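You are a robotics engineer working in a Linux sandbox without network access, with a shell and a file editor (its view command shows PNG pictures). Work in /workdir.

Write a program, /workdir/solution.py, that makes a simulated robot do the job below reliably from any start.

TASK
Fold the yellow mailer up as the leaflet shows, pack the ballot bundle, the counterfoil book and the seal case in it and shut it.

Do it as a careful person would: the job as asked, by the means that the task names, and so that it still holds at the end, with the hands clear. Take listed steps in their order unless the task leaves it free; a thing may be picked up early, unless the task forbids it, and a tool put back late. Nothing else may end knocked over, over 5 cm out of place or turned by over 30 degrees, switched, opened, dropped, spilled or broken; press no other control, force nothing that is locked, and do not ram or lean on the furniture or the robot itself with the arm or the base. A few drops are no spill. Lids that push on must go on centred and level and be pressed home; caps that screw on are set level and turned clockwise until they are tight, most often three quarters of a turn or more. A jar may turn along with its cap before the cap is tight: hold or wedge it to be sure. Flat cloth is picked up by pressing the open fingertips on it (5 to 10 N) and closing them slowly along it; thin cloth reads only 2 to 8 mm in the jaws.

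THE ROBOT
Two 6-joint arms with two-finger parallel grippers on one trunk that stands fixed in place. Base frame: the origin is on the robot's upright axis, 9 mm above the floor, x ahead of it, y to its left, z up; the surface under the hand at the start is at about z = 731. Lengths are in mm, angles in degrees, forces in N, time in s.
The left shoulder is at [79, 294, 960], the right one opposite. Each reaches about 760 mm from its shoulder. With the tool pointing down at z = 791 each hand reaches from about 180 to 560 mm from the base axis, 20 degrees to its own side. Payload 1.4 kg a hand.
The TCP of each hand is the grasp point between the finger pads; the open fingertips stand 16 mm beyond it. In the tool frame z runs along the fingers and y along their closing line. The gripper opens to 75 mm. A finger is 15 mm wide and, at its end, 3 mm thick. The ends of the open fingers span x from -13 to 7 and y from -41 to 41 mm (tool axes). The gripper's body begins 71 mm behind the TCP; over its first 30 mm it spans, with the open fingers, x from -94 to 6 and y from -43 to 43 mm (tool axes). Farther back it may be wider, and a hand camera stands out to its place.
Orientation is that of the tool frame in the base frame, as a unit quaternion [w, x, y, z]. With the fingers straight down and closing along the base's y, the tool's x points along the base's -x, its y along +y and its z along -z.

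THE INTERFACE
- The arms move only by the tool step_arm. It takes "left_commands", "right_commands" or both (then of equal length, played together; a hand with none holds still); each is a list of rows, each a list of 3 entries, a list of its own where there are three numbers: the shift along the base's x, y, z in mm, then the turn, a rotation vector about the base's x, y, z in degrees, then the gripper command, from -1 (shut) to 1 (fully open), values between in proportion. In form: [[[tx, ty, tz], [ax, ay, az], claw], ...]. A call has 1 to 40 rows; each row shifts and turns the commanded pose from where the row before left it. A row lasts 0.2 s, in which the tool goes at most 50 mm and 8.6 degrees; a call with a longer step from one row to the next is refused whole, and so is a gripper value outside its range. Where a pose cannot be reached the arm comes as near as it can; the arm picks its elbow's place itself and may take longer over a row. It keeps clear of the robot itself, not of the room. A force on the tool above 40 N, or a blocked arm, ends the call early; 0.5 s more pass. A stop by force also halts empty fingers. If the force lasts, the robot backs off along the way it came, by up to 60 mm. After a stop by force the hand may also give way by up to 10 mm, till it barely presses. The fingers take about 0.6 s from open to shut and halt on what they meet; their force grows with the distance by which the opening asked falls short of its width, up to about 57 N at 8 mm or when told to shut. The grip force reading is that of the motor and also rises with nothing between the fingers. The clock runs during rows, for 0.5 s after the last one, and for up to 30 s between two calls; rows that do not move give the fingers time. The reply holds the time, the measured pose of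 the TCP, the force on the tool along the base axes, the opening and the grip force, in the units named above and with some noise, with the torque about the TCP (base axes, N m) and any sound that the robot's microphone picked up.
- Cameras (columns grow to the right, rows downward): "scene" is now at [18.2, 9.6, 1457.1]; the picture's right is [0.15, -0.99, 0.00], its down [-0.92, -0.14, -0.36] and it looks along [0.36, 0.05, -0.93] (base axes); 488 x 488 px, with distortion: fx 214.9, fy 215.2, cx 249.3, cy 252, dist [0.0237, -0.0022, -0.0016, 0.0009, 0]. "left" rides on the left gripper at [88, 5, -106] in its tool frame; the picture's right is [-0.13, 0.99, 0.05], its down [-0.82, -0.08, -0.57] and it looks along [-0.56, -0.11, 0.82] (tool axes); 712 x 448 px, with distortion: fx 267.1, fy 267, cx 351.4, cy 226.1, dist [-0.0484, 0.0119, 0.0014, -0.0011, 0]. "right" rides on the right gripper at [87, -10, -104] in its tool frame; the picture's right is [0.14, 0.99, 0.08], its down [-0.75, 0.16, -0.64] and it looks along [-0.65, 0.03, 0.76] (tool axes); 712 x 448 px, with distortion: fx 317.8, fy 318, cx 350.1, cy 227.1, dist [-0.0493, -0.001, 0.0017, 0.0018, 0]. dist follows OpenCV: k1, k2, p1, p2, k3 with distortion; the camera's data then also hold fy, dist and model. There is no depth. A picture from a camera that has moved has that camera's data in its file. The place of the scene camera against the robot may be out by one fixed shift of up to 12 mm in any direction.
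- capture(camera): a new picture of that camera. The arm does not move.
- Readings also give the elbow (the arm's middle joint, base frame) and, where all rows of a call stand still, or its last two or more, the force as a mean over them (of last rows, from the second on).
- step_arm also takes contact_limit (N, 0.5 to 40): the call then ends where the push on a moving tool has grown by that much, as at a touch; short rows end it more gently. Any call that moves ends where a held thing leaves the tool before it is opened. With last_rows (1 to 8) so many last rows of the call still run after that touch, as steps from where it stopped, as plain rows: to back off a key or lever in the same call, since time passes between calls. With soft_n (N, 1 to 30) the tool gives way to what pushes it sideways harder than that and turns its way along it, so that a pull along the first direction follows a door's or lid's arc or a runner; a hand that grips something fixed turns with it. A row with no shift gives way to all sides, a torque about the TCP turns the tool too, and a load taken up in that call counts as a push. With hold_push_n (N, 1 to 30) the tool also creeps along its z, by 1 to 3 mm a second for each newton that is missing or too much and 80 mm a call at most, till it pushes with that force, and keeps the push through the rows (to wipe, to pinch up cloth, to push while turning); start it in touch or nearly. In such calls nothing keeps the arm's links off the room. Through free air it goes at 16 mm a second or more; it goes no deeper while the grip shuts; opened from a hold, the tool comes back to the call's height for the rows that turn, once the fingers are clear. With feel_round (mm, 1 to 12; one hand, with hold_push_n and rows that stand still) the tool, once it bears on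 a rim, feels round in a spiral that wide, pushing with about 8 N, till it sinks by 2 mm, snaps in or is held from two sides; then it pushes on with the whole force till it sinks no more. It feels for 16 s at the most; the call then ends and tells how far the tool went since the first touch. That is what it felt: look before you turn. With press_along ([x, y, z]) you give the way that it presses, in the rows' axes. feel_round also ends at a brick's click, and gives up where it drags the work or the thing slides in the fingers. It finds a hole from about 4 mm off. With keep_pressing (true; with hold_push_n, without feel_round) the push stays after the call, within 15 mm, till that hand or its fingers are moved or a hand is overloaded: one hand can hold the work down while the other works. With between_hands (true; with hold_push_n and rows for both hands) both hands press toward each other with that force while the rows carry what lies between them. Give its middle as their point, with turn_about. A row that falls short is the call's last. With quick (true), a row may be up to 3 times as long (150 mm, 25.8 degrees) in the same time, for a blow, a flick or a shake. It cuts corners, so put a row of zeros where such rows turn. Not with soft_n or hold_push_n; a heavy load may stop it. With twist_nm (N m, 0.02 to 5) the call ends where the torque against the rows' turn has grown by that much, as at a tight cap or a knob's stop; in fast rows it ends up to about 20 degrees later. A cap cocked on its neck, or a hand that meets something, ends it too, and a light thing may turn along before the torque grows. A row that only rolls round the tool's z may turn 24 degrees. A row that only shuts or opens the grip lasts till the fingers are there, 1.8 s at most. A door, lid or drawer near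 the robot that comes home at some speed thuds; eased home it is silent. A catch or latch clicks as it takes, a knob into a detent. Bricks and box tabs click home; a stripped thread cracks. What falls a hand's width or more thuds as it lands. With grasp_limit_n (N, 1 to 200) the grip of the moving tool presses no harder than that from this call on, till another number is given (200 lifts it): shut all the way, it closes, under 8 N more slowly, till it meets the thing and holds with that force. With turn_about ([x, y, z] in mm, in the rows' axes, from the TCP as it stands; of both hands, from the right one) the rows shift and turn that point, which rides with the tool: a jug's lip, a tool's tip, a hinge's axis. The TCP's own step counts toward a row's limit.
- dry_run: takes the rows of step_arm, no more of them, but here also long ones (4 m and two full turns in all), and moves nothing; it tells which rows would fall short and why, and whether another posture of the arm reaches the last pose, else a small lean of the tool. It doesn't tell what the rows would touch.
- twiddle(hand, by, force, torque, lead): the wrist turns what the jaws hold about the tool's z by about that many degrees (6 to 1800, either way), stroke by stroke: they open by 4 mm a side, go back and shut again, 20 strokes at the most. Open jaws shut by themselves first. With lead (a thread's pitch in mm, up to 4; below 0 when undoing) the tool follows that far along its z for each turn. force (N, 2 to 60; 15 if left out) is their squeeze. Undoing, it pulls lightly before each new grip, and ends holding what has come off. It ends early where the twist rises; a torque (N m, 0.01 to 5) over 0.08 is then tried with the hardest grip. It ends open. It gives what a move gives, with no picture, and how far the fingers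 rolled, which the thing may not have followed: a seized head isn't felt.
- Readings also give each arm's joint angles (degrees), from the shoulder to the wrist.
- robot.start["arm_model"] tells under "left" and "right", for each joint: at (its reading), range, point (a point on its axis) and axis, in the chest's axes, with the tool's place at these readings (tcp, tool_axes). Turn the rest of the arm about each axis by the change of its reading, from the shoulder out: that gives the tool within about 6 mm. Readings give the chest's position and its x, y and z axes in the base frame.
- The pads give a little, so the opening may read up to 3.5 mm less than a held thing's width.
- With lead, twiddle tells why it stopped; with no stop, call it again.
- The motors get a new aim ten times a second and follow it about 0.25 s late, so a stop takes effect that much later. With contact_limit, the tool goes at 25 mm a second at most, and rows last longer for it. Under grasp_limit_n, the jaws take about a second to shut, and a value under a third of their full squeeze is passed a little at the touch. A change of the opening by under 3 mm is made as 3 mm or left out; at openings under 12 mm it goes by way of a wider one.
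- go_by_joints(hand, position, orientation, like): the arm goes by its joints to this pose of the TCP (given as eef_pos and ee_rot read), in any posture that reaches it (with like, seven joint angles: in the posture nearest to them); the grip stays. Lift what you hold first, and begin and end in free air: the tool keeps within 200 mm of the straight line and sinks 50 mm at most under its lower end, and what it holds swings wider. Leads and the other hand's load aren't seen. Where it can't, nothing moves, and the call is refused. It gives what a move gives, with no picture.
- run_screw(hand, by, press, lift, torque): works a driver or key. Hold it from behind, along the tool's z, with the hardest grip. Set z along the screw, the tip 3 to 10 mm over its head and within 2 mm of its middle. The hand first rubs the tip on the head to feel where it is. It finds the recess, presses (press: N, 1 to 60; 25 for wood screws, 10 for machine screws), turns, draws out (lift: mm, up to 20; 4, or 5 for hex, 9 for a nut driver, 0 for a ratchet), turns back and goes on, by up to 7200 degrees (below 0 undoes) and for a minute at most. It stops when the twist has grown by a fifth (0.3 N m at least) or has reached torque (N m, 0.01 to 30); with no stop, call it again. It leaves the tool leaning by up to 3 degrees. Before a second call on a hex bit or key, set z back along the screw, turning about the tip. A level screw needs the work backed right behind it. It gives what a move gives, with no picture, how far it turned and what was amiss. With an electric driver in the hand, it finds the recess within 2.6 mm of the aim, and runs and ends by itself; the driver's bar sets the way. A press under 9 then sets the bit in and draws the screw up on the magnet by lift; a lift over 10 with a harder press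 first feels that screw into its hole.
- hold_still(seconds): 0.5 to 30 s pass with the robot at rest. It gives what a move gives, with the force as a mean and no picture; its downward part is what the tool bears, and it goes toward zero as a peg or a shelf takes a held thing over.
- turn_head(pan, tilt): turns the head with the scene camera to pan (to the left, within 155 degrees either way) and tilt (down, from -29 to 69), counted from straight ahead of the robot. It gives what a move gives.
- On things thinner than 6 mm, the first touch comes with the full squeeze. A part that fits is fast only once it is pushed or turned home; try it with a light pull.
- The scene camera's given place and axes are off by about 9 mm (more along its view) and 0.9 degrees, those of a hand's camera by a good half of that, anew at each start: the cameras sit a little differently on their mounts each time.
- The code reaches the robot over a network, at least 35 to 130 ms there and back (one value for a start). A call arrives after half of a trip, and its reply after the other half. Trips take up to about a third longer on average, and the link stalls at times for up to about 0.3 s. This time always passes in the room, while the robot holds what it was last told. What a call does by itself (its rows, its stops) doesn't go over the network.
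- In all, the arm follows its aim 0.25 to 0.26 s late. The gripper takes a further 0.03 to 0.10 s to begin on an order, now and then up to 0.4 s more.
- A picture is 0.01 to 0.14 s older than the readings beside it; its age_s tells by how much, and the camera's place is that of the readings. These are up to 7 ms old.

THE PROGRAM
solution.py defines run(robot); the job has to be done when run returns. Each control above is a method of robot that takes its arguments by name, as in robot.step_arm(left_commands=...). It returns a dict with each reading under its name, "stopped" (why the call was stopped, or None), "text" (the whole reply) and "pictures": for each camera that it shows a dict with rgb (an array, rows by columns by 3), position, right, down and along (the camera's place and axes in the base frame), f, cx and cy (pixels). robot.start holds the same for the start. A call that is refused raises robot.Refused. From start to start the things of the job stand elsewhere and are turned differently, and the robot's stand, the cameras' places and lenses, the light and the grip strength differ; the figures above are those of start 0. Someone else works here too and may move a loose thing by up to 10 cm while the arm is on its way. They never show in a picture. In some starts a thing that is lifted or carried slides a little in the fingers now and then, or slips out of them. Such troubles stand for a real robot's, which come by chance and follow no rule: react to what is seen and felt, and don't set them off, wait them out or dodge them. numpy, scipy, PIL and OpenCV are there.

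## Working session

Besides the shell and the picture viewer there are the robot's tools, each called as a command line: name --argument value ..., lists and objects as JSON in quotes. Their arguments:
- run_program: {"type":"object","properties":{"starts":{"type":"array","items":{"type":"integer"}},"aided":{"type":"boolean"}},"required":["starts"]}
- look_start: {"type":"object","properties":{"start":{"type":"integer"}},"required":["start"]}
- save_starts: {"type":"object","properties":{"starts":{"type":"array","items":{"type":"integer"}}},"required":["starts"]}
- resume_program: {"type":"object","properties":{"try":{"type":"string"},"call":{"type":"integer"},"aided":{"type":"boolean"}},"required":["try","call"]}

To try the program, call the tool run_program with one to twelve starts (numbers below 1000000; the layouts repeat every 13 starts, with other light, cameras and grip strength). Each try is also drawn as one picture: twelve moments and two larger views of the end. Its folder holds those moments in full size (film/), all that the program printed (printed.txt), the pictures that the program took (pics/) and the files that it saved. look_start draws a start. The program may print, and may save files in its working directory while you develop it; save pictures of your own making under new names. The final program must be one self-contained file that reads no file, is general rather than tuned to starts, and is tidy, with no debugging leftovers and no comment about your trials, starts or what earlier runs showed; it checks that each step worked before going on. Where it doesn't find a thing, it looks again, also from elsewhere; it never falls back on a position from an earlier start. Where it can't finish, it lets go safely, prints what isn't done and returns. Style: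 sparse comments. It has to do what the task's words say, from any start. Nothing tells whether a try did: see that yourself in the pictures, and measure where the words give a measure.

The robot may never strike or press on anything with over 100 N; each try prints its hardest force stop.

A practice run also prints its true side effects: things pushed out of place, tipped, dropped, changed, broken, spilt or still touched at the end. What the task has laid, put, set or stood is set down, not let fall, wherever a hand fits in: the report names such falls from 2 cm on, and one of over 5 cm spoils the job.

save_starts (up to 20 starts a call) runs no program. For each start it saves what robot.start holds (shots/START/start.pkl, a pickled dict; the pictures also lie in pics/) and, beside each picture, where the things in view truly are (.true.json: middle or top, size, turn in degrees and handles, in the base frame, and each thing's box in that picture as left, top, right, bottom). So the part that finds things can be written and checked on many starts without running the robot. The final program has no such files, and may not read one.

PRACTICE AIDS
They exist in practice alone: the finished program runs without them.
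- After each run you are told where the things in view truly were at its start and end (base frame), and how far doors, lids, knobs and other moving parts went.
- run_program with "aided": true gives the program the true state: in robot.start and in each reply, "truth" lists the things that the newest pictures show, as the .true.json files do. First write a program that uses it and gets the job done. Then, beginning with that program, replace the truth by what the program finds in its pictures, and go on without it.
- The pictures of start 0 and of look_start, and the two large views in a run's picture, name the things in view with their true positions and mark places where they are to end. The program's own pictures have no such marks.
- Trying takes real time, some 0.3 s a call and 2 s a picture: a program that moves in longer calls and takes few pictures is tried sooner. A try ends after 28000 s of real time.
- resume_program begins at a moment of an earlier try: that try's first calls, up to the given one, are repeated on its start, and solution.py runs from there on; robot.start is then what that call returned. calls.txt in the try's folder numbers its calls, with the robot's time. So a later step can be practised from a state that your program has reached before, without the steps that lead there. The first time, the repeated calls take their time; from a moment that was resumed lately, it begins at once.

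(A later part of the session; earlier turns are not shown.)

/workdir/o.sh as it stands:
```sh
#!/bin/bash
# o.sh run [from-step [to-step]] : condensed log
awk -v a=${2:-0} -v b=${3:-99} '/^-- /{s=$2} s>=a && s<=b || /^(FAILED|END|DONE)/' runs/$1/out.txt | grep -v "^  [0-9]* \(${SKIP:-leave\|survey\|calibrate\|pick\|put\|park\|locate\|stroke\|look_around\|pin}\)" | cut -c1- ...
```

```bash
cd /workdir && cat src/card.py src/eyes.py src/pack.py
```

```text
def blank():
    """The mailer's panels: parent, point and axis of the crease, and outline when flat.

    The box frame lies in the middle of the bottom, with x toward the lid and y to the left."""
    def whole(half):
        return half + [(u, -v) for u, v in half[::-1]]

    panels = {"bottom": (None, None, None, whole([(-66.5, 108.3), (66.5, 108.3)]))}
    for name, parent, u, half in (
            ("front", "bottom", -66.5, [(-128.6, 3), (-132, 8), (-139.1, 10.5), (-139.1, 105), (-66.5, 105)]),
            ("back", "bottom", 66.5, [(66.5, 105), (139.3, 105)]),
            ("lid", "back", 139.3, [(139.3, 96.7), (268.7, 96.7)]),
            ("tuck", "lid", 268.7, [(268.7, 92.5), (318, 92), (330, 85), (335.4, 73)])):
        panels[name] = (parent, vec(u, 0, 0), vec(0, -np.sign(u), 0), whole(half))
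    ear = [(69.5, 105), (71, 167), (121.3, 167), (134.7, 142), (137.2, 105)]
    for hand, side in SIDE.items():
        for name, parent, outline in (
                ("front ear", "front", [(-u, v) for u, v in ear[::-1]]),
                ("back ear", "back", ear),
                ("outer", "bottom", [(-67.9, 108.3), (-67.9, 181.3), (67.9, 181.3), (67.9, 108.3)]),
                ("top", hand + " outer", [(-65, 181.3), (-63.8, 188.2), (63.8, 188.2), (65, 181.3)]),
                ("inner", hand + " top", [(-63.8, 188.2), (-60.8, 258.7), (60.8, 258.7), (63.8, 188.2)]),
                ("wing", "lid", [(142, 96.7), (145.2, 113), (154.8, 128), (167.5, 140.5), (181.3, 151),
                                 (196.5, 160.7), (239.7, 160.7), (262.3, 96.7)])):
            panels[f"{hand} {name}"] = (parent, vec(0, side * outline[0][1], 0), vec(side, 0, 0),
                                        [(u, side * v) for u, v in outline[::side]])
    return {k: (p, at, axis, np.c_[outline, np.zeros(len(outline))]) for k, (p, at, axis, outline) in panels.items()}


PANELS = blank()
NAMES = list(PANELS)
CREASES = NAMES[1:]


def hangs_on(name, crease):
    return name == crease or (name is not None and hangs_on(PANELS[name][0], crease))


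def panel_map():
    """The flat blank as a picture of panel numbers, one pixel to the millimetre."""
    cells = np.full((700, 700), 255, np.uint8)
    for number, (*_, outline) in enumerate(PANELS.values()):
        cv2.fillPoly(cells, [np.round(outline[:, :2] + 350).astype(np.int32)], number)
    return cells


def rim_points():
    """Rows of panel number, place, outward direction and whether the point lies on a crease."""
    rows = []
    for number, (*_, outline) in enumerate(PANELS.values()):
        turning = np.sign(cv2.contourArea(outline[:, :2].astype(np.float32), True))
        for a, b in zip(outline, np.roll(outline, -1, 0)):
            out, count = turning * unit(np.cross(b - a, [0, 0, 1])), int(norm(b - a) / 5)
            for k in range(count if count > 1 else 0):
                p = a + (b - a) * (k + 0.5) / count
                crease = any(NAMES[number] in (name, parent) and norm(np.cross(p - at, axis)) < 0.1
                             for name, (parent, at, axis, _) in PANELS.items() if parent)
                if not (abs(p[1]) > 258 and 18 < abs(p[0]) < 50):
                    rows.append((number, *p, *out, crease))
    return np.array(rows)


CARRIES = np.array([[hangs_on(name, crease) for name in NAMES] for crease in CREASES])
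PANEL_MAP = panel_map()
RIM = rim_points()


def folded(frame, angles):
    """Where each panel is, as the move that takes it there from the flat blank."""
    places = {"bottom": frame}
    for name, (parent, at, axis, _) in PANELS.items():
        if parent:
            places[name] = places[parent] @ about(at, axis * angles[name])
    return np.array(list(places.values()))


def cast(places, eye, rays):
    """How far along each ray each panel is met."""
    back = np.linalg.inv(places)
    start, way = back[:, :3, :3] @ eye + back[:, :3, 3], rays @ back[:, :3, :3].transpose(0, 2, 1)
    far = -start[:, 2:] / (way[..., 2] + 1e-9)
    cell = np.clip(start[:, None, :2] + far[..., None] * way[..., :2] + 350.5, 0, 699).astype(int)
    hit = (PANEL_MAP[cell[..., 1], cell[..., 0]] == np.arange(len(places))[:, None]) & (far > 0)
    return np.where(hit, far, np.inf)


CAMERAS = ("left", "right", "scene")
PLAY = vec(0.15, 0.1, 0.1, 0.12, 0.12, 0.12)
APEX = vec(6, 39.5, 16.5)
CELL = 4.0
GRID = np.stack(np.meshgrid(np.arange(40, 1000, CELL), np.arange(-760, 761, CELL), indexing="ij"), -1)


def cell_of(points):
    return np.round((np.asarray(points)[..., :2] - GRID[0, 0]) / CELL).astype(np.int32)


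def cover(polygons):
    """The cells of the table's grid that lie under these polygons."""
    cells = np.zeros(GRID.shape[:2], np.uint8)
    for polygon in polygons:
        cv2.fillPoly(cells, [np.ascontiguousarray(cell_of(polygon)[:, ::-1])], 1)
    return cells > 0


def shadow(frame, angles, eye=vec(0, 0, 1e6)):
    """The cells of the table that the mailer hides from an eye."""
    corners = [apply(T, panel[3]) for T, panel in zip(folded(frame, angles), PANELS.values())]
    return cover([eye + (c - eye) * (frame[2, 3] - eye[2]) / (c[:, 2:] - eye[2]) for c in corners])


class Tracker:
    """Fits the mailer's pose and folds to pictures, and with them the errors of arms and cameras."""

    def __init__(self, table):
        self.errors = {camera: np.zeros(15) for camera in CAMERAS}
        self.frame = pose([400, 0, table + 1.5])
        self.fold, self.fast = dict.fromkeys(CREASES, 0.0), set()
        hand = np.r_[np.repeat([0.45, 2, 4.5, 0.35], 3), 8, 3, 2]
        self.known = np.diag(1 / np.r_[hand, hand, np.repeat([1, 1, 9, 0.6, 1], 3), 15] ** 2)

    def nudge(self, views, step):
        for i, camera in enumerate(CAMERAS):
            self.errors[camera] = self.errors[camera] + step[15 * i:15 * i + 15]
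        self.frame = pose(self.frame[:3, 3] + step[[46, 47, 45]], rz(heading(self.frame) + step[48]))
        self.fold = {name: self.fold[name] + change for name, change in zip(CREASES, step[49:])}
        for i, view in enumerate(views):
            view.play = view.play + step[65 + 6 * i:71 + 6 * i]
            view.settle(self.errors)

    def fit(self, views, reaches, loose=(), learn=False, panels=None):
        """Least squares over 45 camera errors, the height, place and heading, 16 creases and each view's play."""
        slack = [30 if name in loose else 0.05 if name in self.fast else 3 if abs(self.fold[name]) > 6 else 0.7
                 for name in CREASES]
        prior = np.diag(1 / np.r_[np.full(46, 1e-3), 50, 50, 20, slack, np.tile(PLAY, len(views))] ** 2)
        if learn:
            prior[:46, :46] = self.known
        moved = np.concatenate([np.zeros(65)] + [view.play for view in views])
        for reach in reaches:
            normal, right = prior.copy(), -prior @ moved
            places = folded(self.frame, self.fold)
            axes = [(self.frame[:3, 3], vec(0, 0, 1))]
            axes += [(apply(T, at), T[:3, :3] @ axis) for T, (_, at, axis, _) in list(zip(places, PANELS.values()))[1:]]
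            turns = np.radians([np.r_[np.cross(at, axis), axis] for at, axis in axes]).T
            for i, view in enumerate(views):
                edges, first = Edges(view, places, reach, panels), 15 * CAMERAS.index(view.camera)
                lever = np.c_[edges.normal, np.cross(edges.point, edges.normal)]
                shifts = [twist(view.T, view.placed(self.errors[view.camera] + e)) for e in np.eye(15) * 1e-3]
                J = np.zeros((len(lever), len(prior)))
                J[:, first:first + 15] = -1e3 * lever @ np.transpose(shifts)
                J[:, 65 + 6 * i:71 + 6 * i] = J[:, first:first + 6]
                J[:, [46, 47, 45]] = edges.normal
                J[:, 48:65] = lever @ turns
                J[:, 49:65] *= CARRIES[:, edges.panel].T
                noise = np.sqrt(0.6 + (0.3 / edges.scale) ** 2 + (reach / 8) ** 2)
                weight = edges.length * edges.strength ** 2 * np.where(edges.free, 1, 0.5 if reach < 9 else 0)
                weight /= (2.5 * noise) ** 2 + edges.offset ** 2
                normal += J.T @ (J * weight[:, None])
                right += J.T @ (weight * edges.offset)
            step = np.linalg.solve(normal, right)
            moved += step
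            self.nudge(views, step)
        if learn:
            self.known = np.linalg.inv(np.linalg.inv(normal)[:46, :46])

    def fit_fingertips(self, views):
        """Ties a hand camera to its open fingertips, the apexes of what stays dark in all of its views."""
        view, light = views[0], np.max([v.rgb[..., :2].mean(-1) for v in views], 0).astype(np.uint8)
        for side in (1, -1):
            errors, first, tip = self.errors[view.camera], 15 * CAMERAS.index(view.camera), APEX * [1, side, 1]
            guess, *beside = [view.project(tip, view.on_mount(errors + e)) for e in np.eye(16, 15, -1) * 1e-3]
            patch = cv2.resize(cv2.getRectSubPix(light, (41, 41), guess), None, fx=4, fy=4)
            blobs = ndimage.label(patch < cv2.threshold(patch, 0, 1, cv2.THRESH_OTSU)[0])[0]
            rows, columns = np.nonzero(np.isin(blobs, blobs[-1]) & (blobs > 0))
            if len(rows) < 200:
                continue
            miss = vec(columns[rows < rows.min() + 6].mean() + 0.5, rows.min()) / 4 - 20.5
            if norm(miss) < 12:
                J = np.zeros((2, 46))
                J[:, first:first + 15] = 1e3 * (beside - guess).T
                self.known += J.T @ J / 0.25
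                self.nudge([], np.r_[np.linalg.solve(self.known, J.T @ miss / 0.25), np.zeros(19)])

    def agreement(self, view):
        """The share of the mailer's outline that the view shows where it should be."""
        edges = Edges(view, folded(self.frame, self.fold), 3)
        length = edges.length * edges.free
        return (length @ (edges.strength > 0.3) + 2) / (length.sum() + 3)

    def support(self, views, crease, angle):
        """How well the views bear out the edges of all that hangs on a crease."""
        places, total = folded(self.frame, {**self.fold, crease: angle}), 0.0
        for view in views:
            edges = Edges(view, places, 3, CARRIES[CREASES.index(crease)])
            total += edges.length @ (edges.strength - 0.3)
        return total

    def follow(self, views, creases=()):
        """Updates the pose, measures these creases anew and tells how well the result fits."""
        steady = ~CARRIES[[CREASES.index(crease) for crease in creases]].any(0)
        self.fit(views, (25, 15, 8, 5), panels=steady)
        for crease in (name for name, fixed in zip(NAMES, steady) if not fixed and name not in self.fast):
            angle = max(np.arange(-45, 150 if crease == "tuck" else 126, 3.0), key=lambda a: self.support(views, crease, a))
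            if crease in creases or self.support(views, crease, angle) > max(self.support(views, crease, self.fold[crease]), 0) + 8:
                self.fold[crease] = angle
        self.fit(views, (10, 6, 4, 3, 3), creases)
        return np.mean([self.agreement(view) for view in views])

    def search(self, view):
        """Finds the mailer anywhere on the table, folded as it was last seen."""
        points = np.dstack([GRID, np.full(GRID.shape[:2], self.frame[2, 3])])
        rgb = view.sample(view.project(points))
        yellow = np.clip(np.minimum(rgb[..., 0], rgb[..., 1]) - rgb[..., 2], 0, None)
        best = -np.inf
        for turn in range(-180, 180, 5):
            frame = pose([*np.clip(self.frame[:2, 3], [400, -300], [600, 300]), self.frame[2, 3]], rz(turn))
            shape = shadow(frame, self.fold, view.eye).astype(np.float32)
            shape -= cv2.GaussianBlur(shape, (0, 0), 6)
            row, column = cell_of(frame[:3, 3]).tolist()
            match = cv2.filter2D(yellow, -1, shape / norm(shape.ravel()), anchor=(column, row),
                                 borderType=cv2.BORDER_CONSTANT)
            if match.max() > best:
                best, found = match.max(), pose(points.reshape(-1, 3)[match.argmax()], rz(turn))
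        self.frame = found


SHOULDER = {hand: vec(60, 300 * side) for hand, side in SIDE.items()}
PACKING_LEAN = 30


def ease(hand, *aims):
    """How far these aims keep from the joints' ends and from the robot's trunk."""
    margins = []
    for step in aims:
        q, margin = step.joints(hand)
        x, _, z, radius = np.vstack(bulk(q, SIDE[hand], step.grip))[:-14].T
        margins += [margin, np.min(np.hypot(np.maximum(x - 152, 0), np.maximum(abs(z - 825) - 25, 0)) - radius)]
    return min(margins)


def standing(frame, angles):
    """Points on the edges of all that stands up from the table."""
    places = folded(frame, angles)[RIM[:, 0].astype(int)]
    points = dot(places[:, :3, :3], RIM[:, None, 1:4]) + places[:, :3, 3]
    return points[points[:, 2] > frame[2, 3] + 8]


def room(hand, step, points):
    balls = np.vstack(bulk(step.joints(hand)[0], SIDE[hand], step.grip))[:-14]
    return np.min(norm(points[:, None] - balls[:, :3]) - balls[:, 3], initial=100)


def footprint(name, place):
    return apply(place, vec([1, 1, 0], [1, 0, 0], [1, -1, 0], [0, -1, 0], [-1, -1, 0], [-1, 0, 0], [-1, 1, 0],
                            [0, 1, 0]) * [*ITEMS[name] / 2, 0])


def values_at(cells, points):
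    return cells[tuple(np.clip(cell_of(points), 0, np.array(cells.shape) - 1).T)]


def grasp_at(place, lean, grip=75):
    return aim([-3, 0, 5], 0, lean, 0, grip).within(place)


def best_grasp(place, obstacles, leans=(PACKING_LEAN,), grip=75):
    """Hand, item pose as that hand takes it, and lean of a grasp across an item's width."""
    for lean in leans:
        for hand in sorted(SIDE, key=lambda h: -SIDE[h] * place[1, 3]):
            options = []
            for turned in (place, place @ pose(R=rz(180))):
                path = [grasp_at(turned, lean, grip).but([0, 0, z]) for z in (0, 50, 100)]
                options.append((min(ease(hand, *path), *(room(hand, step, obstacles) + 5 for step in path)), turned))
            margin, turned = max(options, key=lambda option: option[0])
            if margin > 7:
                return hand, turned, lean
    return None


class Packer(Worker):
    """Handles the three items."""

    def __init__(self, robot):
        super().__init__(robot)
        self.items, self.laid, self.packed = {}, set(), {}
        self.top = self.leaflet = self.swept = self.elbowroom = self.carried = None

    @property
    def table(self):
        return self.box.frame[2, 3] - 1.5

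    def obstacles(self):
        return standing(self.box.frame, self.box.fold)

    def spot(self, view, name, within=2000):
        """Looks for an item in one view, up to some distance from where it was last."""
        where = (distance(self.top) < 10) & (distance(self.leaflet) > 20)
        if name in self.items:
            where &= norm(GRID - self.items[name][:2, 3]) < within
        place, clarity = find_item(view, name, self.table, where)
        if clarity < 0.3 or view.sees(footprint(name, place) + [0, 0, 16]).mean() < (0.6 if view.camera in SIDE else 1):
            return False
        self.items[name] = place
        return True

    def locate(self, name):
        if self.spot(self.scene, name, 160):
            return
        for outlook in (ASIDE, aim([380, 330, 960], 0, 15), aim([330, 170, 960], 0, 10, 60)):
            self.go(BOTH, outlook, frame=ROOM, rest=1)
            if any(self.spot(self.capture(camera)[0], name) for camera in CAMERAS[::-1]):
                return self.go(BOTH, HOME)
        raise Trouble(f"the {name} is not to be seen")

    def travel(self, hand, *aims, **options):
        """Takes a hand to the first aim by way of a point beside the mailer, and on through the others."""
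        start = self.arms.aim[hand]
        a, b = ((step.tip - self.box.frame[:3, 3] - [50, 0, 0]) * [1, SIDE[hand], 1] for step in (start, aims[0]))
        if a[0] * b[0] < 0 and self.box.fold["back"] > 45:
            share = a[0] / (a[0] - b[0])
            outward = max(300 - a[1] - share * (b[1] - a[1]), 0) * SIDE[hand]
            aims = start.toward(aims[0], share).but([0, outward, 0]), *aims
        self.arms.move({hand: aims}, **options)

    def drag(self, name):
        """Draws an item that cannot be grasped by its nearer end toward easy reach."""
        place = self.items[name]
        hand = "left" if place[1, 3] > self.box.frame[1, 3] else "right"
        goal = vec(470, 340 * SIDE[hand], self.table + 16)
        start = min(apply(place, [[18, 0, 16], [-18, 0, 16]]), key=lambda end: norm(end - goal))
        way = unit(goal - start) * min(norm(goal - start), 80)
        push = max((aim(start, tilt, lean) for tilt in (0, 20) for lean in (-10, 5, 20, 35, 50)),
                   key=lambda a: min(ease(hand, a, a.but(way), a.but([0, 0, 60])), room(hand, a, self.obstacles()), 20))
        self.travel(hand, push.but([0, 0, 90]), push.but([0, 0, 12]))
        self.arms.move({hand: [push.but(force=[0, 0, -4]), push.but(way, force=unit(way) * 2 - [0, 0, 4])]}, mm=6)
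        self.arms.move({hand: [push.but(way), push.but(way + [0, 0, 90])]})
        self.travel(hand, HOME.of(hand))

    def pick(self, name, hand, place, lean, grip=75):
        """Lifts an item after a last look at it from close by."""
        for _ in range(3):
            grasp = grasp_at(place, lean, grip)
            self.travel(hand, grasp.but([0, 0, 110]), grasp.but([0, 0, 55]), rest=1)
            if not self.spot(self.capture(hand)[0], name, 130):
                raise Trouble(f"the {name} is not under the hand")
            seen = max((self.items[name] @ pose(R=rz(turn)) for turn in (0, 180)), key=lambda T: T[:3, 0] @ place[:3, 0])
            moved, place = inv(place) @ seen, seen
            if norm(moved[:3, 3]) < 25 and abs(heading(moved)) < 12:
                break
            if best_grasp(place, self.obstacles(), [lean], grip) is None or ease(hand, grasp_at(place, lean)) < 7:
                raise Trouble(f"the {name} has moved")
        grasp = grasp_at(place, lean, grip)
        self.arms.move({hand: [grasp.but([0, 0, 30])]}, mm=12, rest=1)
        grasp = grasp.but((grasp.tip - self.arms.at(hand)[:3, 3]) * [0.7, 0.7, 0])
        self.arms.move({hand: [grasp.but([0, 0, 20]), grasp]}, mm=8)
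        self.arms.move({hand: [grasp.but(grip=0)]}, rest=5, grasp_limit_n=18)
        self.check_held(name, hand)
        self.carried = name, hand, place, lean
        self.arms.move({hand: [grasp.but([0, 0, 100], 0)]}, mm=20)
        self.check_held(name, hand)

    def check_held(self, name, hand):
        if abs(self.arms.opening(hand) - ITEMS[name][1]) > 4:
            raise Trouble(f"the {name} is not in the hand")

    def put(self, name, hand, place, lean):
        grasp, free = grasp_at(place, lean, 0), ITEMS[name][1] + 6
        self.arms.move({hand: [grasp.but([0, 0, 35])]}, mm=20, rest=1)
        self.check_held(name, hand)
        grasp = grasp.but((grasp.tip - self.arms.at(hand)[:3, 3]) * [0.7, 0.7, 0])
        self.arms.move({hand: [grasp.but([0, 0, -1])]}, mm=8, rest=1)
        self.arms.move({hand: [grasp.but([0, 0, -1], free)]}, rest=3)
        self.arms.move({hand: [grasp.but([0, 0, z], free) for z in (8, 16, 25, 100)]})
        self.items[name], self.carried = place, None

    def let_go(self):
        """An item that is still in the hand is first put back."""
        if self.carried:
            (name, hand, place, lean), self.carried = self.carried, None
            with suppress(Trouble, self.robot.Refused):
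                self.check_held(name, hand)
                now, above = self.arms.aim[hand], grasp_at(place, lean, 0).but([0, 0, 100])
                self.arms.move({hand: [now.but([0, 0, above.tip[2] - now.tip[2]], 0)]}, mm=20)
                self.travel(hand, above, mm=20)
                self.put(name, hand, place, lean)
        super().let_go()

    def handy(self, name, grip=75):
        """A grasp for an item, which is dragged to where there is one."""
        for _ in range(4):
            self.locate(name)
            grasp = best_grasp(self.items[name], self.obstacles(), (PACKING_LEAN, 15, 0, 42, -15), grip)
            if grasp:
                return grasp
            self.drag(name)
            self.survey()
        raise Trouble(f"the {name} cannot be grasped")

    def parking(self, name, hand, lean, obstacles):
        """A place on the bare table, out of the way of the work, from which an item can be packed."""
        others = cover([footprint(other, place) for other, place in self.items.items() if other != name])
        free = (distance(others) > 28) & (distance(self.leaflet) > 40) & (distance(~self.top) > 6)
        free &= distance(self.swept | shadow(self.box.frame, self.box.fold)) > 15
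        places = [pose([*p, self.table], rz(atan(*(p - SHOULDER[hand])[::-1]))) for p in GRID[::3, ::3][free[::3, ::3]]]
        places = [place for place in places if values_at(free, footprint(name, place)).all()]
        crowding = distance(distance(self.elbowroom) > 10) + np.maximum(30 - distance(~self.top), 0) / 3

        def cost(place):
            return norm(place[:3, 3] - self.items[name][:3, 3]) + 30 * values_at(crowding, footprint(name, place)).max()

        for place in sorted(places, key=cost):
            paths = [grasp_at(place, a).but([0, 0, z]) for a in (lean, PACKING_LEAN) for z in (0, 100)]
            if all(ease(hand, step) > 12 and room(hand, step, obstacles) > 15 for step in paths):
                return place
        raise Trouble(f"there is no room for the {name}")

    def park(self, name, obstacles):
        hand, place, lean = self.handy(name)
        goal = self.parking(name, hand, lean, obstacles)
        self.pick(name, hand, place, lean)
        self.travel(hand, grasp_at(goal, lean, 0).but([0, 0, 50]), mm=20)
        self.put(name, hand, goal, lean)
        self.travel(hand, HOME.of(hand))

    def in_box(self, name):
        """An item's pose in the mailer, if it lies there."""
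        place = inv(self.box.frame) @ self.items[name]
        return place if abs(place[0, 3]) < 64 and abs(place[1, 3]) < 100 else None

    def is_packed(self, name):
        """An item that fell in or lies askew counts only if it cannot be taken up and laid anew."""
        self.locate(name)
        place = self.in_box(name)
        if place is None:
            return False
        neat = name in self.laid and (abs(footprint(name, place)[:, :2] - [6, 0]) < [60, 90]).all()
        if neat or not best_grasp(self.items[name], self.obstacles(), grip=ITEMS[name][1] + 12):
            self.packed[name] = place[1, 3]
        return name in self.packed

    def pack(self, name):
        """The first two items go to either side, and the last between them."""
        self.laid.discard(name)
        others, inside = list(self.packed.values()), self.in_box(name) is not None
        hand, place, lean = self.handy(name, ITEMS[name][1] + 12 if inside else 75)
        if lean != PACKING_LEAN:
            return self.park(name, self.obstacles())
        middle = -sum(np.sign(v) * ITEMS[other][1] for other, v in self.packed.items()) / 2 * (len(others) > 1)
        v = max((38 * SIDE[hand], -38 * SIDE[hand], middle), key=lambda v: min((abs(v - w) for w in others), default=0))
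        if v == middle and not inside:
            self.spread(hand, middle)
        self.pick(name, hand, place, lean, ITEMS[name][1] + 12 if inside else 75)
        over = grasp_at(pose([-20, v * SIDE[hand], 105]), lean, 0)
        if not inside:
            self.travel(hand, over.but([0, 250, 0]).of(hand).within(self.box.frame), mm=20, rest=1)
        self.check_held(name, hand)
        before = self.box.frame
        if not self.find(self.capture(OTHER[hand], "scene")) or norm(self.box.frame[:3, 3] - before[:3, 3]) > 30:
            raise Trouble("the mailer has moved")
        self.go(hand, over.but([0, 60, 0]), over.but([15, 0, -5]), mm=20)
        self.check_held(name, hand)
        self.put(name, hand, self.box.frame @ pose([8, v, 1.5]), lean)
        self.laid.add(name)
        self.go(hand, over, HOME)

    def spread(self, hand, v):
        middle = aim([5, v * SIDE[hand], 7], 0, PACKING_LEAN)
        self.go(hand, middle.but([-25, 0, 110]), middle.but([0, 0, 50]))
        self.go(hand, middle, mm=8)
        self.go(hand, *[middle.but(grip=grip) for grip in range(15, 56, 5)], rest=1)
        self.go(hand, middle.but(grip=50), middle.but([0, 0, 50], 50), middle.but([-25, 0, 110]), HOME)
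```

```bash
cd /workdir && ./o.sh 079_start1 11 11 | head -50; ./o.sh 075_start10 11 12 | grep -A12 roll_in | head -40
```

```text
-- 11 roll the left wall in
  242 clamp r[-82 65 42]e[-2 2 -2]F[-1 0 0]g40 box[1 0 0] 
  243 clamp r[-82 65 42]e[0 3 -3]F[0 0 0]g2 box[-1 0 0] 
  244 first_side r[-68 65 45]e[-2 3 -4]F[2 -2 4]g2 box[-2 1 0] f=88
  245 press_lid_forward l[139 65 69]e[-4 -1 -2]F[-2 1 2]g0 box[-2 0 0] b=63
  246 press_lid_forward l[67 65 100]e[1 -1 2]F[4 2 -1]g0 box[-3 1 0]t3 f=92 b=92 lw=23
  247 release_lid l[112 65 89]e[-1 -1 -2]F[-1 -1 1]g0 box[-3 1 0] f=89 b=86
  248 release_lid l[-64 250 139]e[1 -1 0]F[2 1 0]g0 box[-3 1 0] 
  249 first_side r[-55 65 74]e[1 -1 0]F[-2 0 0]g2 box[4 5 0]t14 b=77
  250 reach_under_side l[-25 280 4]e[-2 -1 -2]F[-1 0 1]g0 box[4 5 0]t14 
  251 reach_under_side l[-25 235 4]e[4 6 -1]F[1 3 -1]g0 box[3 -4 -1]t13 
  252 first_side r[-68 65 45]e[-3 8 -4]F[0 1 4]g2 box[0 -7 -2] lo=6 lt=4 li=3
 * 254 see 0.97 [399 -5 -1] box[3 -2 -1] b=78/76
  255 roll_over l[0 115 96]e[-1 -2 3]F[0 0 0]g62 r[-65 61 45]e[-3 7 -4]F[0 1 6]g2 box[3 -2 -1] lbe=91 lo=90 lt=8 li=7
  256 roll_over l[8 84 55]e[-4 -4 -1]F[-3 2 2]g62 r[-65 61 45]e[-3 8 -4]F[0 -1 4]g2 box[3 -2 -1] lbe=96 lt=49 li=58
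  258 press_lid_forward r[130 65 114]e[-2 0 -2]F[-2 1 2]g0 box[3 -2 -1] 
  259 press_lid_forward r[66 65 130]e[-4 -1 0]F[2 0 -1]g0 box[-5 -2 -10] b=88 lbe=90 lt=53 li=56
  260 roll_in l[8 104 24]e[-1 -11 7]F[0 -1 4]g10 box[-5 -14 -8] lid=5 lfe=90 lt=68 li=112
  >> 261 ['stopped in row 6 (left hand): the held thing left the tool; the commanded pose is now the measured one']
  262 release_lid r[125 65 116]e[-2 0 -5]F[-2 1 2]g0 box[5 -10 -3] lid=1
  263 release_lid r[-60 246 139]e[0 0 0]F[0 1 -1]g0 box[5 -9 -3] 
  267 seat l[12 105 16]e[-9 -7 5]F[-9 1 28]g9 box[5 -9 -3] 
  >> 268 ['stopped in row 1 (left hand): the force on the tool passed its limit at 97 N (the readings are from after the stop); the commanded pose is now the measured one
  268 seat l[-1 101 11]e[0 0 0]F[0 1 2]g14 box[4 -3 -3] li=109
!! latch the left wall: stopped in row 1 (left hand): the force on the tool passed its limit at 97 N (the readings are from after the stop); the commanded pose is now the
  269 let_go l[-1 101 11]e[0 0 -1]F[-3 1 6]g29 box[4 -3 -3] 
  270 let_go r[-61 247 139]e[0 0 0]F[1 0 0]g15 box[4 -3 -3] 
  271 let_go l[-26 102 54]e[0 0 -2]F[1 -2 -1]g29 box[4 -3 -3] 
  272 let_go r[-74 271 181]e[1 1 0]F[-1 -1 -1]g15 box[4 -3 -3] 
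  273 let_go l[-26 132 130]e[1 0 -2]F[0 1 0]g29 box[4 -3 -3] 
  274 let_go r[-72 302 181]e[-1 0 -3]F[-1 0 -1]g15 box[4 -3 -3] 
 * 278 see 0.82 [400 -6 -3] box[3 -2 -1] lo=3/90 lt=4/69 li=3/109
  279 clamp r[-72 65 45]e[-2 1 -3]F[0 0 2]g40 box[3 -2 -1] 
  280 clamp r[-72 65 45]e[-2 1 -5]F[0 0 1]g2 box[-1 -1 -1] b=85 lt=38 li=66
  281 first_side r[-68 65 45]e[-4 4 -5]F[2 -2 5]g2 box[-2 -3 -1] f=89
  282 press_lid_forward l[97 65 95]e[-1 -1 -6]F[-1 0 1]g0 box[-2 -3 -1] lbe=83 lo=51
  283 press_lid_forward l[67 65 100]e[1 3 -5]F[4 1 -2]g0 box[-6 -1 1]t3 f=92 b=89 lbe=86 lw=11
  284 release_lid l[112 65 89]e[-2 1 -4]F[-2 0 1]g0 box[-6 -1 1] f=89 b=85 lbe=83 lw=19
  285 release_lid l[-80 252 139]e[1 1 0]F[2 0 -1]g0 box[-5 -2 1] 
  286 first_side r[-55 65 74]e[1 1 -1]F[-3 1 0]g2 box[4 1 -1]t15 f=86 b=77
  287 reach_under_side l[-25 280 4]e[-2 1 -3]F[-2 -2 1]g0 box[4 1 -1]t15 
  288 reach_under_side l[-25 235 4]e[-2 2 -3]F[0 1 0]g0 box[4 1 -1]t15 
  289 first_side r[-68 65 45]e[-5 6 -5]F[0 0 5]g2 box[-2 -5 -1] 
 * 291 see 0.54 [391 -39 -2] box[5 28 -1] b=80/76 lo=16/50 lt=4/38 li=3/66
!! latch the left wall: the mailer has moved
  292 let_go l[-15 270 1]e[0 -2 4]F[1 0 2]g15 box[5 28 -1] 
  293 let_go r[-66 37 40]e[-2 3 -2]F[0 0 0]g18 box[4 28 -1] 
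  294 let_go l[-23 310 32]e[2 3 -2]F[0 -1 0]g15 box[4 28 -1] 
  295 let_go r[-70 63 82]e[-2 1 0]F[-1 0 0]g18 box[4 28 -1] 
  296 let_go l[-22 343 130]e[1 2 -3]F[0 0 -1]g15 box[4 28 -1] 
  362 roll_in l[8 104 24]e[-1 -10 4]F[-2 -1 3]g9 box[-6 -10 -6] lid=4 lt=69 li=111 rw=4
  >> 363 ['stopped in row 1 (left hand): the held thing left the tool; the commanded pose is now the measured one']
  364 release_lid r[125 65 116]e[2 2 -3]F[-3 0 2]g0 box[-1 -12 -4] lid=2
  365 release_lid r[-60 244 132]e[3 1 1]F[1 2 -1]g0 box[-1 -12 -3] 
  366 seat l[12 105 24]e[-2 -4 5]F[1 -1 1]g9 box[7 -4 -1] 
  371 seat l[12 105 16]e[-9 0 -5]F[0 -2 14]g9 box[5 -2 -1] 
  372 seat l[12 105 16]e[-9 -1 -7]F[2 -1 14]g14 box[5 -1 -1] lt=78 li=101
  >> 373 ['heard: click, click']
  373 seat l[12 105 16]e[-10 1 -7]F[0 0 15]g9 box[4 -1 -1] f=88 lt=81
  374 seat l[4 105 45]e[-3 -1 1]F[1 -1 -1]g30 box[4 3 -1] 
  375 seat l[-71 256 132]e[-1 -1 -2]F[-2 -1 -1]g1 box[4 3 -1] 
 * 379 see 0.99 [398 -5 -2] box[0 0 0] lt=90/80 li=89/99
== 11 call 380 t=668
--
  391 roll_in r[8 104 24]e[5 -7 10]F[-1 1 5]g13 box[5 7 1] rt=71 ri=103
  392 seat r[12 105 24]e[2 -7 10]F[-2 -2 5]g13 box[5 7 1] 
  397 seat r[12 105 16]e[2 -4 -4]F[-1 -1 14]g15 box[5 7 1] 
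  398 seat r[12 105 16]e[2 -4 -4]F[0 0 15]g15 box[5 7 1] 
  399 seat r[12 105 16]e[2 -4 -4]F[0 -1 16]g15 box[5 7 1] 
  400 seat r[12 105 16]e[2 -4 -4]F[0 -1 16]g15 box[5 7 1] 
  401 seat r[12 105 16]e[2 -4 -4]F[-1 0 18]g15 box[5 7 1] 
  402 seat r[12 105 16]e[1 -3 -4]F[1 -1 18]g14 box[5 6 1] ri=109
  403 seat r[12 105 16]e[0 -1 -5]F[2 -2 15]g9 box[5 6 1] 
  >> 404 ['heard: click, click']
  404 seat r[12 105 16]e[0 -3 -7]F[1 -1 15]g14 box[5 6 1] rt=88 ri=92
  405 seat r[4 105 45]e[-1 0 -1]F[1 -1 -1]g30 box[3 1 0] rw=1
  406 seat r[-62 250 132]e[-1 0 -4]F[-3 -1 0]g0 box[3 1 0] 
```

```bash
cd /workdir && SKIP=xx ./o.sh 079_start5 6 6 | head -36; ./o.sh 079_start3 6 6 | head -20
```

```text
-- 6 raise the front wall
  119 stroke l[-5 195 40]e[-3 -1 -3]F[0 0 1]g0 r[-5 195 40]e[0 0 -1]F[1 1 0]g0 box[-1 0 0] 
  121 stroke l[-5 195 1]e[-6 1 -1]F[-1 2 10]g0 r[-5 195 1]e[-8 3 -1]F[1 1 11]g0 box[-1 0 0] 
  122 stroke l[17 214 1]e[-10 -1 -2]F[-4 -2 9]g0 r[42 176 1]e[-29 9 -2]F[-3 3 10]g0 box[17 12 2] 
  123 stroke l[22 216 1]e[-8 3 -1]F[-4 -1 10]g0 r[64 170 1]e[-27 8 -2]F[-6 3 10]g0 box[31 18 3] 
  124 stroke l[17 214 70]e[0 -1 0]F[-1 0 -2]g0 r[42 176 70]e[2 0 2]F[2 -1 -1]g0 box[31 18 4] 
  125 survey l[-65 250 125]e[1 -1 1]F[2 0 0]g0 r[-65 250 125]e[1 0 1]F[1 0 0]g0 box[-4 -1 0] 
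 * 128 see 0.99 [407 -2 -1] box[-1 1 1]
  129 pin r[75 30 10]e[0 0 0]F[-2 0 1]g0 box[-1 1 1] 
  134 pin r[75 30 1]e[-1 4 -5]F[0 0 15]g0 box[-1 1 1] 
 * 135 see 0.99 [408 -1 -1] box[-2 0 1]
  136 raise_front l[-132 31 27]e[-1 0 -2]F[-1 1 1]g37 box[-2 0 1] 
  137 raise_front l[-118 32 19]e[-3 0 -4]F[1 0 0]g37 box[-2 0 1] 
  138 raise_front l[-21 31 52]e[-27 11 -28]F[-4 0 1]g20 r[74 31 1]e[3 2 -5]F[1 0 12]g0 box[10 6 -5]t7 f=61 b=7
  141 raise_front l[-3 30 30]e[-45 17 -25]F[-17 6 29]g20 r[74 31 1]e[4 3 -6]F[1 0 12]g0 box[10 5 -5] f=67 b=1
  143 raise_front l[-82 33 61]e[-4 1 -3]F[0 -1 -2]g37 r[74 31 1]e[5 3 -5]F[0 0 12]g0 box[10 5 -5]t4 f=43 b=4
  144 leave l[-68 250 125]e[0 0 -3]F[-2 0 -1]g0 box[10 5 -5] f=36 b=-0
  145 leave r[-62 250 125]e[0 -1 -1]F[1 -1 -1]g0 box[10 5 -5] 
  146 survey l[-68 250 125]e[0 0 -2]F[-1 -1 0]g0 r[-62 250 125]e[0 0 0]F[2 1 1]g0 box[10 5 -5] 
 * 149 see 0.97 [419 3 -6] box[-1 0 0] f=36/36 lfe=-1/-0 rfe=-1/-0
  150 stroke l[-5 195 40]e[0 -1 -2]F[0 0 1]g0 r[-5 195 40]e[-2 0 -1]F[0 0 0]g0 box[-1 0 0] 
  152 stroke l[-5 195 1]e[-4 1 -1]F[-1 1 9]g0 r[-5 195 1]e[-8 4 -2]F[-1 1 10]g0 box[-1 0 0] 
  154 stroke l[-33 189 1]e[1 4 0]F[3 2 6]g0 r[7 199 1]e[-11 4 -1]F[-4 0 9]g0 box[-6 0 3] 
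  155 stroke l[-38 187 1]e[1 5 0]F[4 1 6]g0 r[10 199 1]e[-12 4 -1]F[-5 0 9]g0 box[-6 -1 4] 
  156 stroke l[-33 189 70]e[2 2 1]F[0 0 0]g0 r[7 199 70]e[0 -1 2]F[1 0 -1]g0 box[-6 -1 4] 
  157 survey l[-65 250 125]e[3 -1 2]F[2 0 -1]g0 r[-65 250 125]e[-1 1 0]F[1 0 0]g0 box[2 3 -2] 
 * 160 see 0.98 [413 2 -2] box[-1 1 0]
  161 pin r[75 30 10]e[-1 3 0]F[-3 1 0]g0 box[-1 1 0] 
  166 pin r[75 30 1]e[-3 6 -5]F[-1 1 13]g0 box[-1 1 0] 
 * 167 see 0.97 [414 3 -2] box[-2 -1 0]
  168 raise_front l[-123 31 43]e[-2 2 -2]F[0 0 1]g37 box[-2 -1 0] 
  169 raise_front l[-110 33 37]e[-3 2 -3]F[0 0 1]g37 box[-2 -1 0] 
  170 raise_front l[-21 31 52]e[-15 2 -5]F[-12 4 13]g28 r[74 31 1]e[-5 4 -5]F[2 0 13]g0 box[-2 -1 0] f=117
  174 raise_front l[-3 30 30]e[-16 1 -8]F[-9 1 20]g19 r[74 31 1]e[-4 4 -6]F[1 0 13]g0 box[-1 -1 0] f=160 lfe=-75 rfe=-75
  175 raise_front l[-82 33 61]e[0 1 1]F[2 0 0]g36 r[74 31 1]e[-3 5 -5]F[0 1 14]g0 box[-1 -1 0] f=86 lfe=-36 rfe=-36
  176 leave l[-73 244 125]e[1 0 -1]F[-1 -2 0]g0 box[-1 -1 0] 
-- 6 raise the front wall
 * 148 see 0.98 [410 0 0] box[-1 0 0]
 * 154 see 0.97 [410 2 0] box[-2 -1 0]
  155 raise_front l[-133 31 27]e[-1 1 -4]F[0 1 1]g36 box[-2 -1 0] 
  156 raise_front l[-118 32 18]e[-1 1 -4]F[-1 -1 2]g36 box[-2 -1 0] 
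  157 raise_front l[-21 31 52]e[-25 0 -9]F[-14 5 16]g26 r[74 32 1]e[-1 3 -2]F[1 -1 15]g0 box[1 0 -1] f=98
  >> 160 ['stopped in row 1 (left hand): the force on the tool passed its limit at 41 N (the readings are from after the stop); the commanded pose is now the measured one
  160 raise_front l[-49 31 37]e[0 0 0]F[-1 1 2]g21 r[75 32 4]e[0 0 0]F[1 0 0]g0 box[35 0 -2] f=59
!! fold the front: stopped in row 1 (left hand): the force on the tool passed its limit at 41 N (the readings are from after the stop); the commanded pose is now the meas
  161 let_go l[-49 31 37]e[2 2 -5]F[-2 0 0]g36 box[36 1 -2] f=53
  162 let_go r[75 33 3]e[2 -3 4]F[-1 -1 3]g15 box[36 0 -2] 
  163 let_go l[-69 51 74]e[2 -1 1]F[1 -1 -1]g36 box[36 0 -2] 
  164 let_go r[78 61 48]e[-6 4 -9]F[-1 0 0]g15 box[36 -1 -2] 
  165 let_go l[-67 80 130]e[4 0 -1]F[-1 0 -1]g36 box[36 -1 -2] 
  166 let_go r[72 95 130]e[-1 3 -3]F[0 0 -1]g15 box[36 -1 -2] 
 * 170 see 0.95 [448 0 -2] box[-2 0 0] f=52/53 lfe=-0/0 rfe=0/0
 * 181 see 0.95 [417 1 0] box[-1 1 0]
 * 187 see 0.89 [417 3 0] box[-2 -1 0]
  188 raise_front l[-108 31 57]e[1 3 -3]F[-1 2 0]g36 box[-2 -1 0] 
  189 raise_front l[-95 33 53]e[0 4 -4]F[1 -1 0]g36 box[-2 -1 0] 
```

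```bash
cd /workdir && cat fake.py | head -70; ./o.sh 079_start9 9 11 | head -48
```

```text
# offline check of solution.py: reach, self-collision and table clearance with an ideal robot
import sys,pickle,numpy as np
from scipy.spatial import cKDTree
exec(open('solution.py').read())
def edges(lo,hi,n=7):
    P=[];c=np.array([lo,hi],float)
    for ax in range(3):
        for i in(0,1):
            for j in(0,1):
                p=np.zeros((n,3));p[:,ax]=np.linspace(c[0,ax],c[1,ax],n);p[:,(ax+1)%3]=c[i,(ax+1)%3];p[:,(ax+2)%3]=c[j,(ax+2)%3];P.append(p)
    return np.vstack(P)
def cloud(p):
    bx0,bx1,by,bz0,bz1,fy,fx,fz,cx0,cx1,cy,cz0,cz1,mr,mz,ty=p
    P=[edges([bx0,-by,bz0],[bx1,by,bz1]),edges([cx0,-cy,cz0],[cx1,cy,cz1],4),edges([-44-mr,-mr,-101],[-44+mr,mr,mz]),np.linspace([0,0,-110],[88,0,-110],6)]
    for s in(1,-1): P+=[np.linspace([3,s*ty,16],[6,s*fy,fz],8),np.linspace([-7,s*ty,16],[fx,s*fy,fz],8),np.linspace([6,s*fy,fz],[fx,s*fy,fz],6)]
    return np.vstack(P)
CL=cloud([-104,6,54,-63,-117,76,-95,-59,63,104,22,-99,-138,28,-225,45]);TREE=cKDTree(CL)
REAL=np.vstack([edges([-94,-45,-71],[6,45,-101]),edges([65,-22,-90],[105,22,-130])])
def plate(T):
    P=apply(T,CL);dx=P[:,0]-152;dz=np.maximum(800-P[:,2],P[:,2]-850)
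    return (np.hypot(np.maximum(dx,0),np.maximum(dz,0))+np.minimum(np.maximum(dx,dz),0)).min()
def hands(A,B): return TREE.query(apply(inv(A)@B,CL))[0].min()-5

exec(open('tmp/clear.py').read())
import builtins,inspect
class Rob:
    Refused=ValueError;start=pickle.load(open('shots/0/start.pkl','rb'))
def check(y0,only=None,dx=0,card=False,yaw=None):
    job=Job(Rob());A=job.arms;out={};st=dict(busy=(),name='')
    job.station=lambda x:pose([x+dx,y0,741.5],rz(y0/15 if yaw is None else yaw))
    def slide(x): job.box.frame=job.station(x);job.go(BOTH,HOME)
    job.slide=slide;job.centre=lambda:0;job.glance=lambda *a,**k:0;job.survey=lambda *a,**k:job.go(BOTH,HOME);job.miss=lambda h:vec(0,0,6)*(job.here(h).tip[2]<-5)
    A.take_stock=lambda *h:0;A.opening=lambda h:9 if abs(job.here(h).tip[1])>90 else 3
    def move(paths,mm=30,deg=6,rest=0,**k):
        f=next(f for f in inspect.stack(0)[1:] if f.function not in('go','braced','travel','step'));S=A.rows(paths,mm,deg,0);W={};A.clicks=2
        def note(k,v,lim):
            if v<lim: W[k]=min(W.get(k,99),round(v))
        for i in range(1,len(next(iter(S.values())))):
            for h in S:
                a=A.aim[h]=S[h][i];T=a.T@pose(-TIP);q,m=a.joints(h);j=np.minimum(q-LIMITS[:,0],LIMITS[:,1]-q)
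                note(h[0]+(f' q{j.argmin()+1}' if j.min()<=m else ' reach'),m,6);note(h[0]+' plate',plate(T),25);note(h[0]+' table',apply(T,REAL)[:,2].min()-740,5)
                if card:
                    for c,d in clearance(inv(job.box.frame)@a.T,a.grip,job.box.fold,[n for n in NAMES if any(hangs_on(n,b) for b in st['busy'])],6).items():
                        flat=abs(folded(np.eye(4),job.box.fold)[NAMES.index(c.split('/')[1])][2,2])>.999
                        if not((flat or A.aim[h].grip==0 and ('front' in c or 'outer' in c or 'inner' in c)) and c.startswith(('tip','finger'))): note(h[0]+' '+c,d,6)
            note('hands',hands(*[a.T@pose(-TIP) for a in A.aim.values()]),25)
            B=[bulk(a.joints(h)[0],SIDE[h],a.grip)[1] for h,a in A.aim.items()]
            note('arms',(norm(B[0][:,None,:3]-B[1][:,:3])-B[0][:,None,3]-B[1][:,3]).min()+20,10)
        if W and f.function!='slide':
            o=out.setdefault(st['name']+'/'+f.function+f':{f.lineno-f.frame.f_code.co_firstlineno}',{})
            for k,v in W.items(): o[k]=min(o.get(k,99),v)
    A.move=move;A.at=lambda h:A.aim[h].T
    ears=lambda h,a:{h+' back ear':a,h+' front ear':a};side=lambda h:{h+' '+k:90 for k in('outer','top','inner','back ear','front ear')}
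    for name,args,after,extra in (('lift_wing',(),{'left wing':21},{}),('crease_front',(),{'front':21,'back':0},{}),('raise_front',(),{'front':83,'left front ear':-36,'right front ear':-36},{}),('crease_back',(),{'back':29},{}),('raise_back',(),{'back':82,'left back ear':-13,'right back ear':-13},{}),
        ('fold_ears',('right',),ears('right',93),{}),('fold_ears',('left',),ears('left',93),{}),('first_side',(),side('left'),dict(front=90,back=90)),('second_side',(),side('right'),{}),('spread',('left',0),{},{}),
        ('fold_wing',('left',),{'left wing':93},{}),('fold_wing',('right',),{'right wing':93},{}),('crease_tuck',(),{'tuck':141},{}),('shut',(),{'lid':90},{})):
        st.update(name=name+''.join(str(a)[0] for a in args),busy=list(after))
        if name=='spread': slide(410)
        if not only or name in only: getattr(job,name)(*args);job.go(BOTH,HOME)
        job.box.fold.update(after,**extra)
    for k,v in out.items(): builtins.print(y0,k,v)
if __name__=='__main__': exec(sys.argv[1])
-- 9 fold the right ears in
 * 270 see 0.98 [401 0 0] box[1 0 1]
 * 275 see 0.95 [401 -1 1] box[1 1 0]
  276 fold_ears r[98 140 20]e[-1 0 -4]F[2 0 0]g0 box[1 1 0] rbe=-9
  277 fold_ears r[54 62 32]e[10 1 4]F[-2 0 1]g0 l[0 47 1]e[-8 1 -1]F[1 1 18]g0 box[1 1 0] b=70 rbe=168
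  278 fold_ears r[26 119 24]e[1 1 -2]F[-1 -1 1]g0 l[0 47 1]e[-5 3 -1]F[-2 2 20]g0 box[1 1 0] rbe=90
  280 fold_ears r[-98 140 13]e[0 -1 -4]F[0 1 3]g0 box[1 1 0] 
  281 fold_ears r[-54 62 18]e[-9 -1 0]F[1 1 -1]g0 l[0 47 1]e[-4 4 -1]F[-4 1 21]g0 box[1 1 0] f=72 rfe=172
  282 fold_ears r[-26 119 17]e[0 0 1]F[2 1 -2]g0 l[0 47 1]e[-5 3 -1]F[-2 1 20]g0 box[1 1 0] rfe=92
 * 288 see 0.98 [401 0 0] box[1 0 1] f=71/nan b=72/nan rfe=92/92 rbe=90/90
== 9 call 289 t=483
-- 10 fold the left ears in
 * 294 see 0.97 [403 2 0] box[-1 -2 1] lfe=-3/-10
  295 fold_ears l[97 141 20]e[1 4 -3]F[5 2 -1]g0 box[-1 -2 1] lbe=-9
  296 fold_ears l[54 62 32]e[9 3 3]F[-1 2 1]g0 r[-2 48 1]e[-7 2 1]F[0 1 21]g0 box[-1 -2 1] b=57 lbe=157
  297 fold_ears l[26 119 24]e[0 1 -3]F[-1 -1 0]g0 r[-2 48 1]e[-4 4 1]F[-2 0 18]g0 box[-1 -2 1] lbe=84
  299 fold_ears l[-92 144 13]e[0 0 -3]F[1 2 1]g0 box[-1 -2 1] 
  300 fold_ears l[-54 62 18]e[-11 1 -1]F[2 1 0]g0 r[-2 48 1]e[-3 4 1]F[-3 1 19]g0 box[-1 -2 1] lfe=172
  301 fold_ears l[-26 119 17]e[-1 -1 1]F[1 0 -2]g0 r[-2 48 1]e[-4 4 1]F[-1 2 20]g0 box[-1 -2 1] lfe=92
 * 307 see 0.99 [401 0 0] box[1 0 1] f=73/nan b=60/nan lfe=93/92 lbe=84/84
== 10 call 308 t=534
-- 11 roll the left wall in
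  309 clamp r[-80 65 43]e[-1 1 -3]F[-1 0 2]g40 box[1 0 1] 
  310 clamp r[-80 65 43]e[0 1 -5]F[0 0 0]g3 box[0 1 1] 
  311 first_side r[-68 65 45]e[-2 2 -5]F[2 -2 4]g3 box[-1 0 1] f=88
  312 press_lid_forward l[140 65 68]e[-3 0 -2]F[-2 1 2]g0 box[-1 0 1] b=61
  313 press_lid_forward l[67 65 100]e[-1 0 2]F[3 1 0]g0 box[-2 1 2]t3 f=92 b=92
  314 release_lid l[112 65 89]e[-2 0 -3]F[-3 0 1]g0 box[-2 1 2] f=89 b=85
  315 release_lid l[-64 251 133]e[1 1 2]F[2 0 -2]g0 box[-2 1 2] 
  316 first_side r[-55 65 74]e[2 0 1]F[-2 1 0]g3 box[5 3 1]t15 f=85 b=76
  317 reach_under_side l[-25 280 4]e[-4 0 -3]F[-1 0 1]g0 box[5 3 1]t15 
  318 reach_under_side l[-25 235 4]e[3 5 -1]F[0 3 -1]g0 box[5 -1 0]t15 
  319 first_side r[-68 65 45]e[-4 6 -5]F[1 -2 5]g3 box[-1 -5 0] f=88 lo=6 lt=4 li=3
 * 321 see 0.95 [397 -4 -1] box[2 -1 1] b=78/76
  322 roll_over l[0 115 96]e[-1 -1 3]F[0 0 -1]g62 r[-64 62 45]e[-4 5 -5]F[0 1 3]g3 box[2 -1 1] lbe=91 lo=90 lt=7 li=6
  323 roll_over l[8 84 55]e[-2 -3 1]F[-3 2 2]g62 r[-64 62 45]e[-4 6 -5]F[1 0 4]g3 box[2 -1 1] lbe=95 lt=46 li=60
  325 press_lid_forward r[130 65 114]e[8 9 3]F[-1 3 2]g0 box[10 6 7] b=81 lbe=92 lt=50 rw=4
  326 press_lid_forward r[66 65 130]e[1 4 6]F[3 2 -1]g0 box[-9 10 -2]t6 b=87 lt=57 lw=13 rw=10
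  >> 327 ['stopped in row 14 (left hand): the held thing left the tool; the commanded pose is now the measured one']
  328 roll_in l[8 104 24]e[-2 -9 3]F[-3 1 3]g9 box[-11 -11 -3] lfe=90 lt=67 li=113 lw=18 rw=5
  329 release_lid r[125 65 116]e[1 1 1]F[-2 -1 2]g0 box[-10 -12 -2] rw=1
  330 release_lid r[-62 247 133]e[2 1 4]F[1 0 -1]g0 box[-9 -12 -2] 
  334 seat l[12 105 16]e[-6 -10 0]F[-4 -1 22]g9 box[-9 -12 -2] lbe=90
  >> 335 ['stopped in row 1 (left hand): the force on the tool passed its limit at 70 N (the readings are from after the stop); the commanded pose is now the measured one
  335 seat l[5 94 12]e[0 0 0]F[-1 1 4]g19 box[-8 -7 -2] li=106
!! latch the left wall: stopped in row 1 (left hand): the force on the tool passed its limit at 70 N (the readings are from after the stop); the commanded pose is now the
  336 let_go l[5 94 12]e[1 -1 0]F[-1 0 4]g34 box[-8 -2 -2] lt=63 li=97
  337 let_go r[-61 248 136]e[-1 0 2]F[1 1 0]g15 box[-8 -2 -2] 
```

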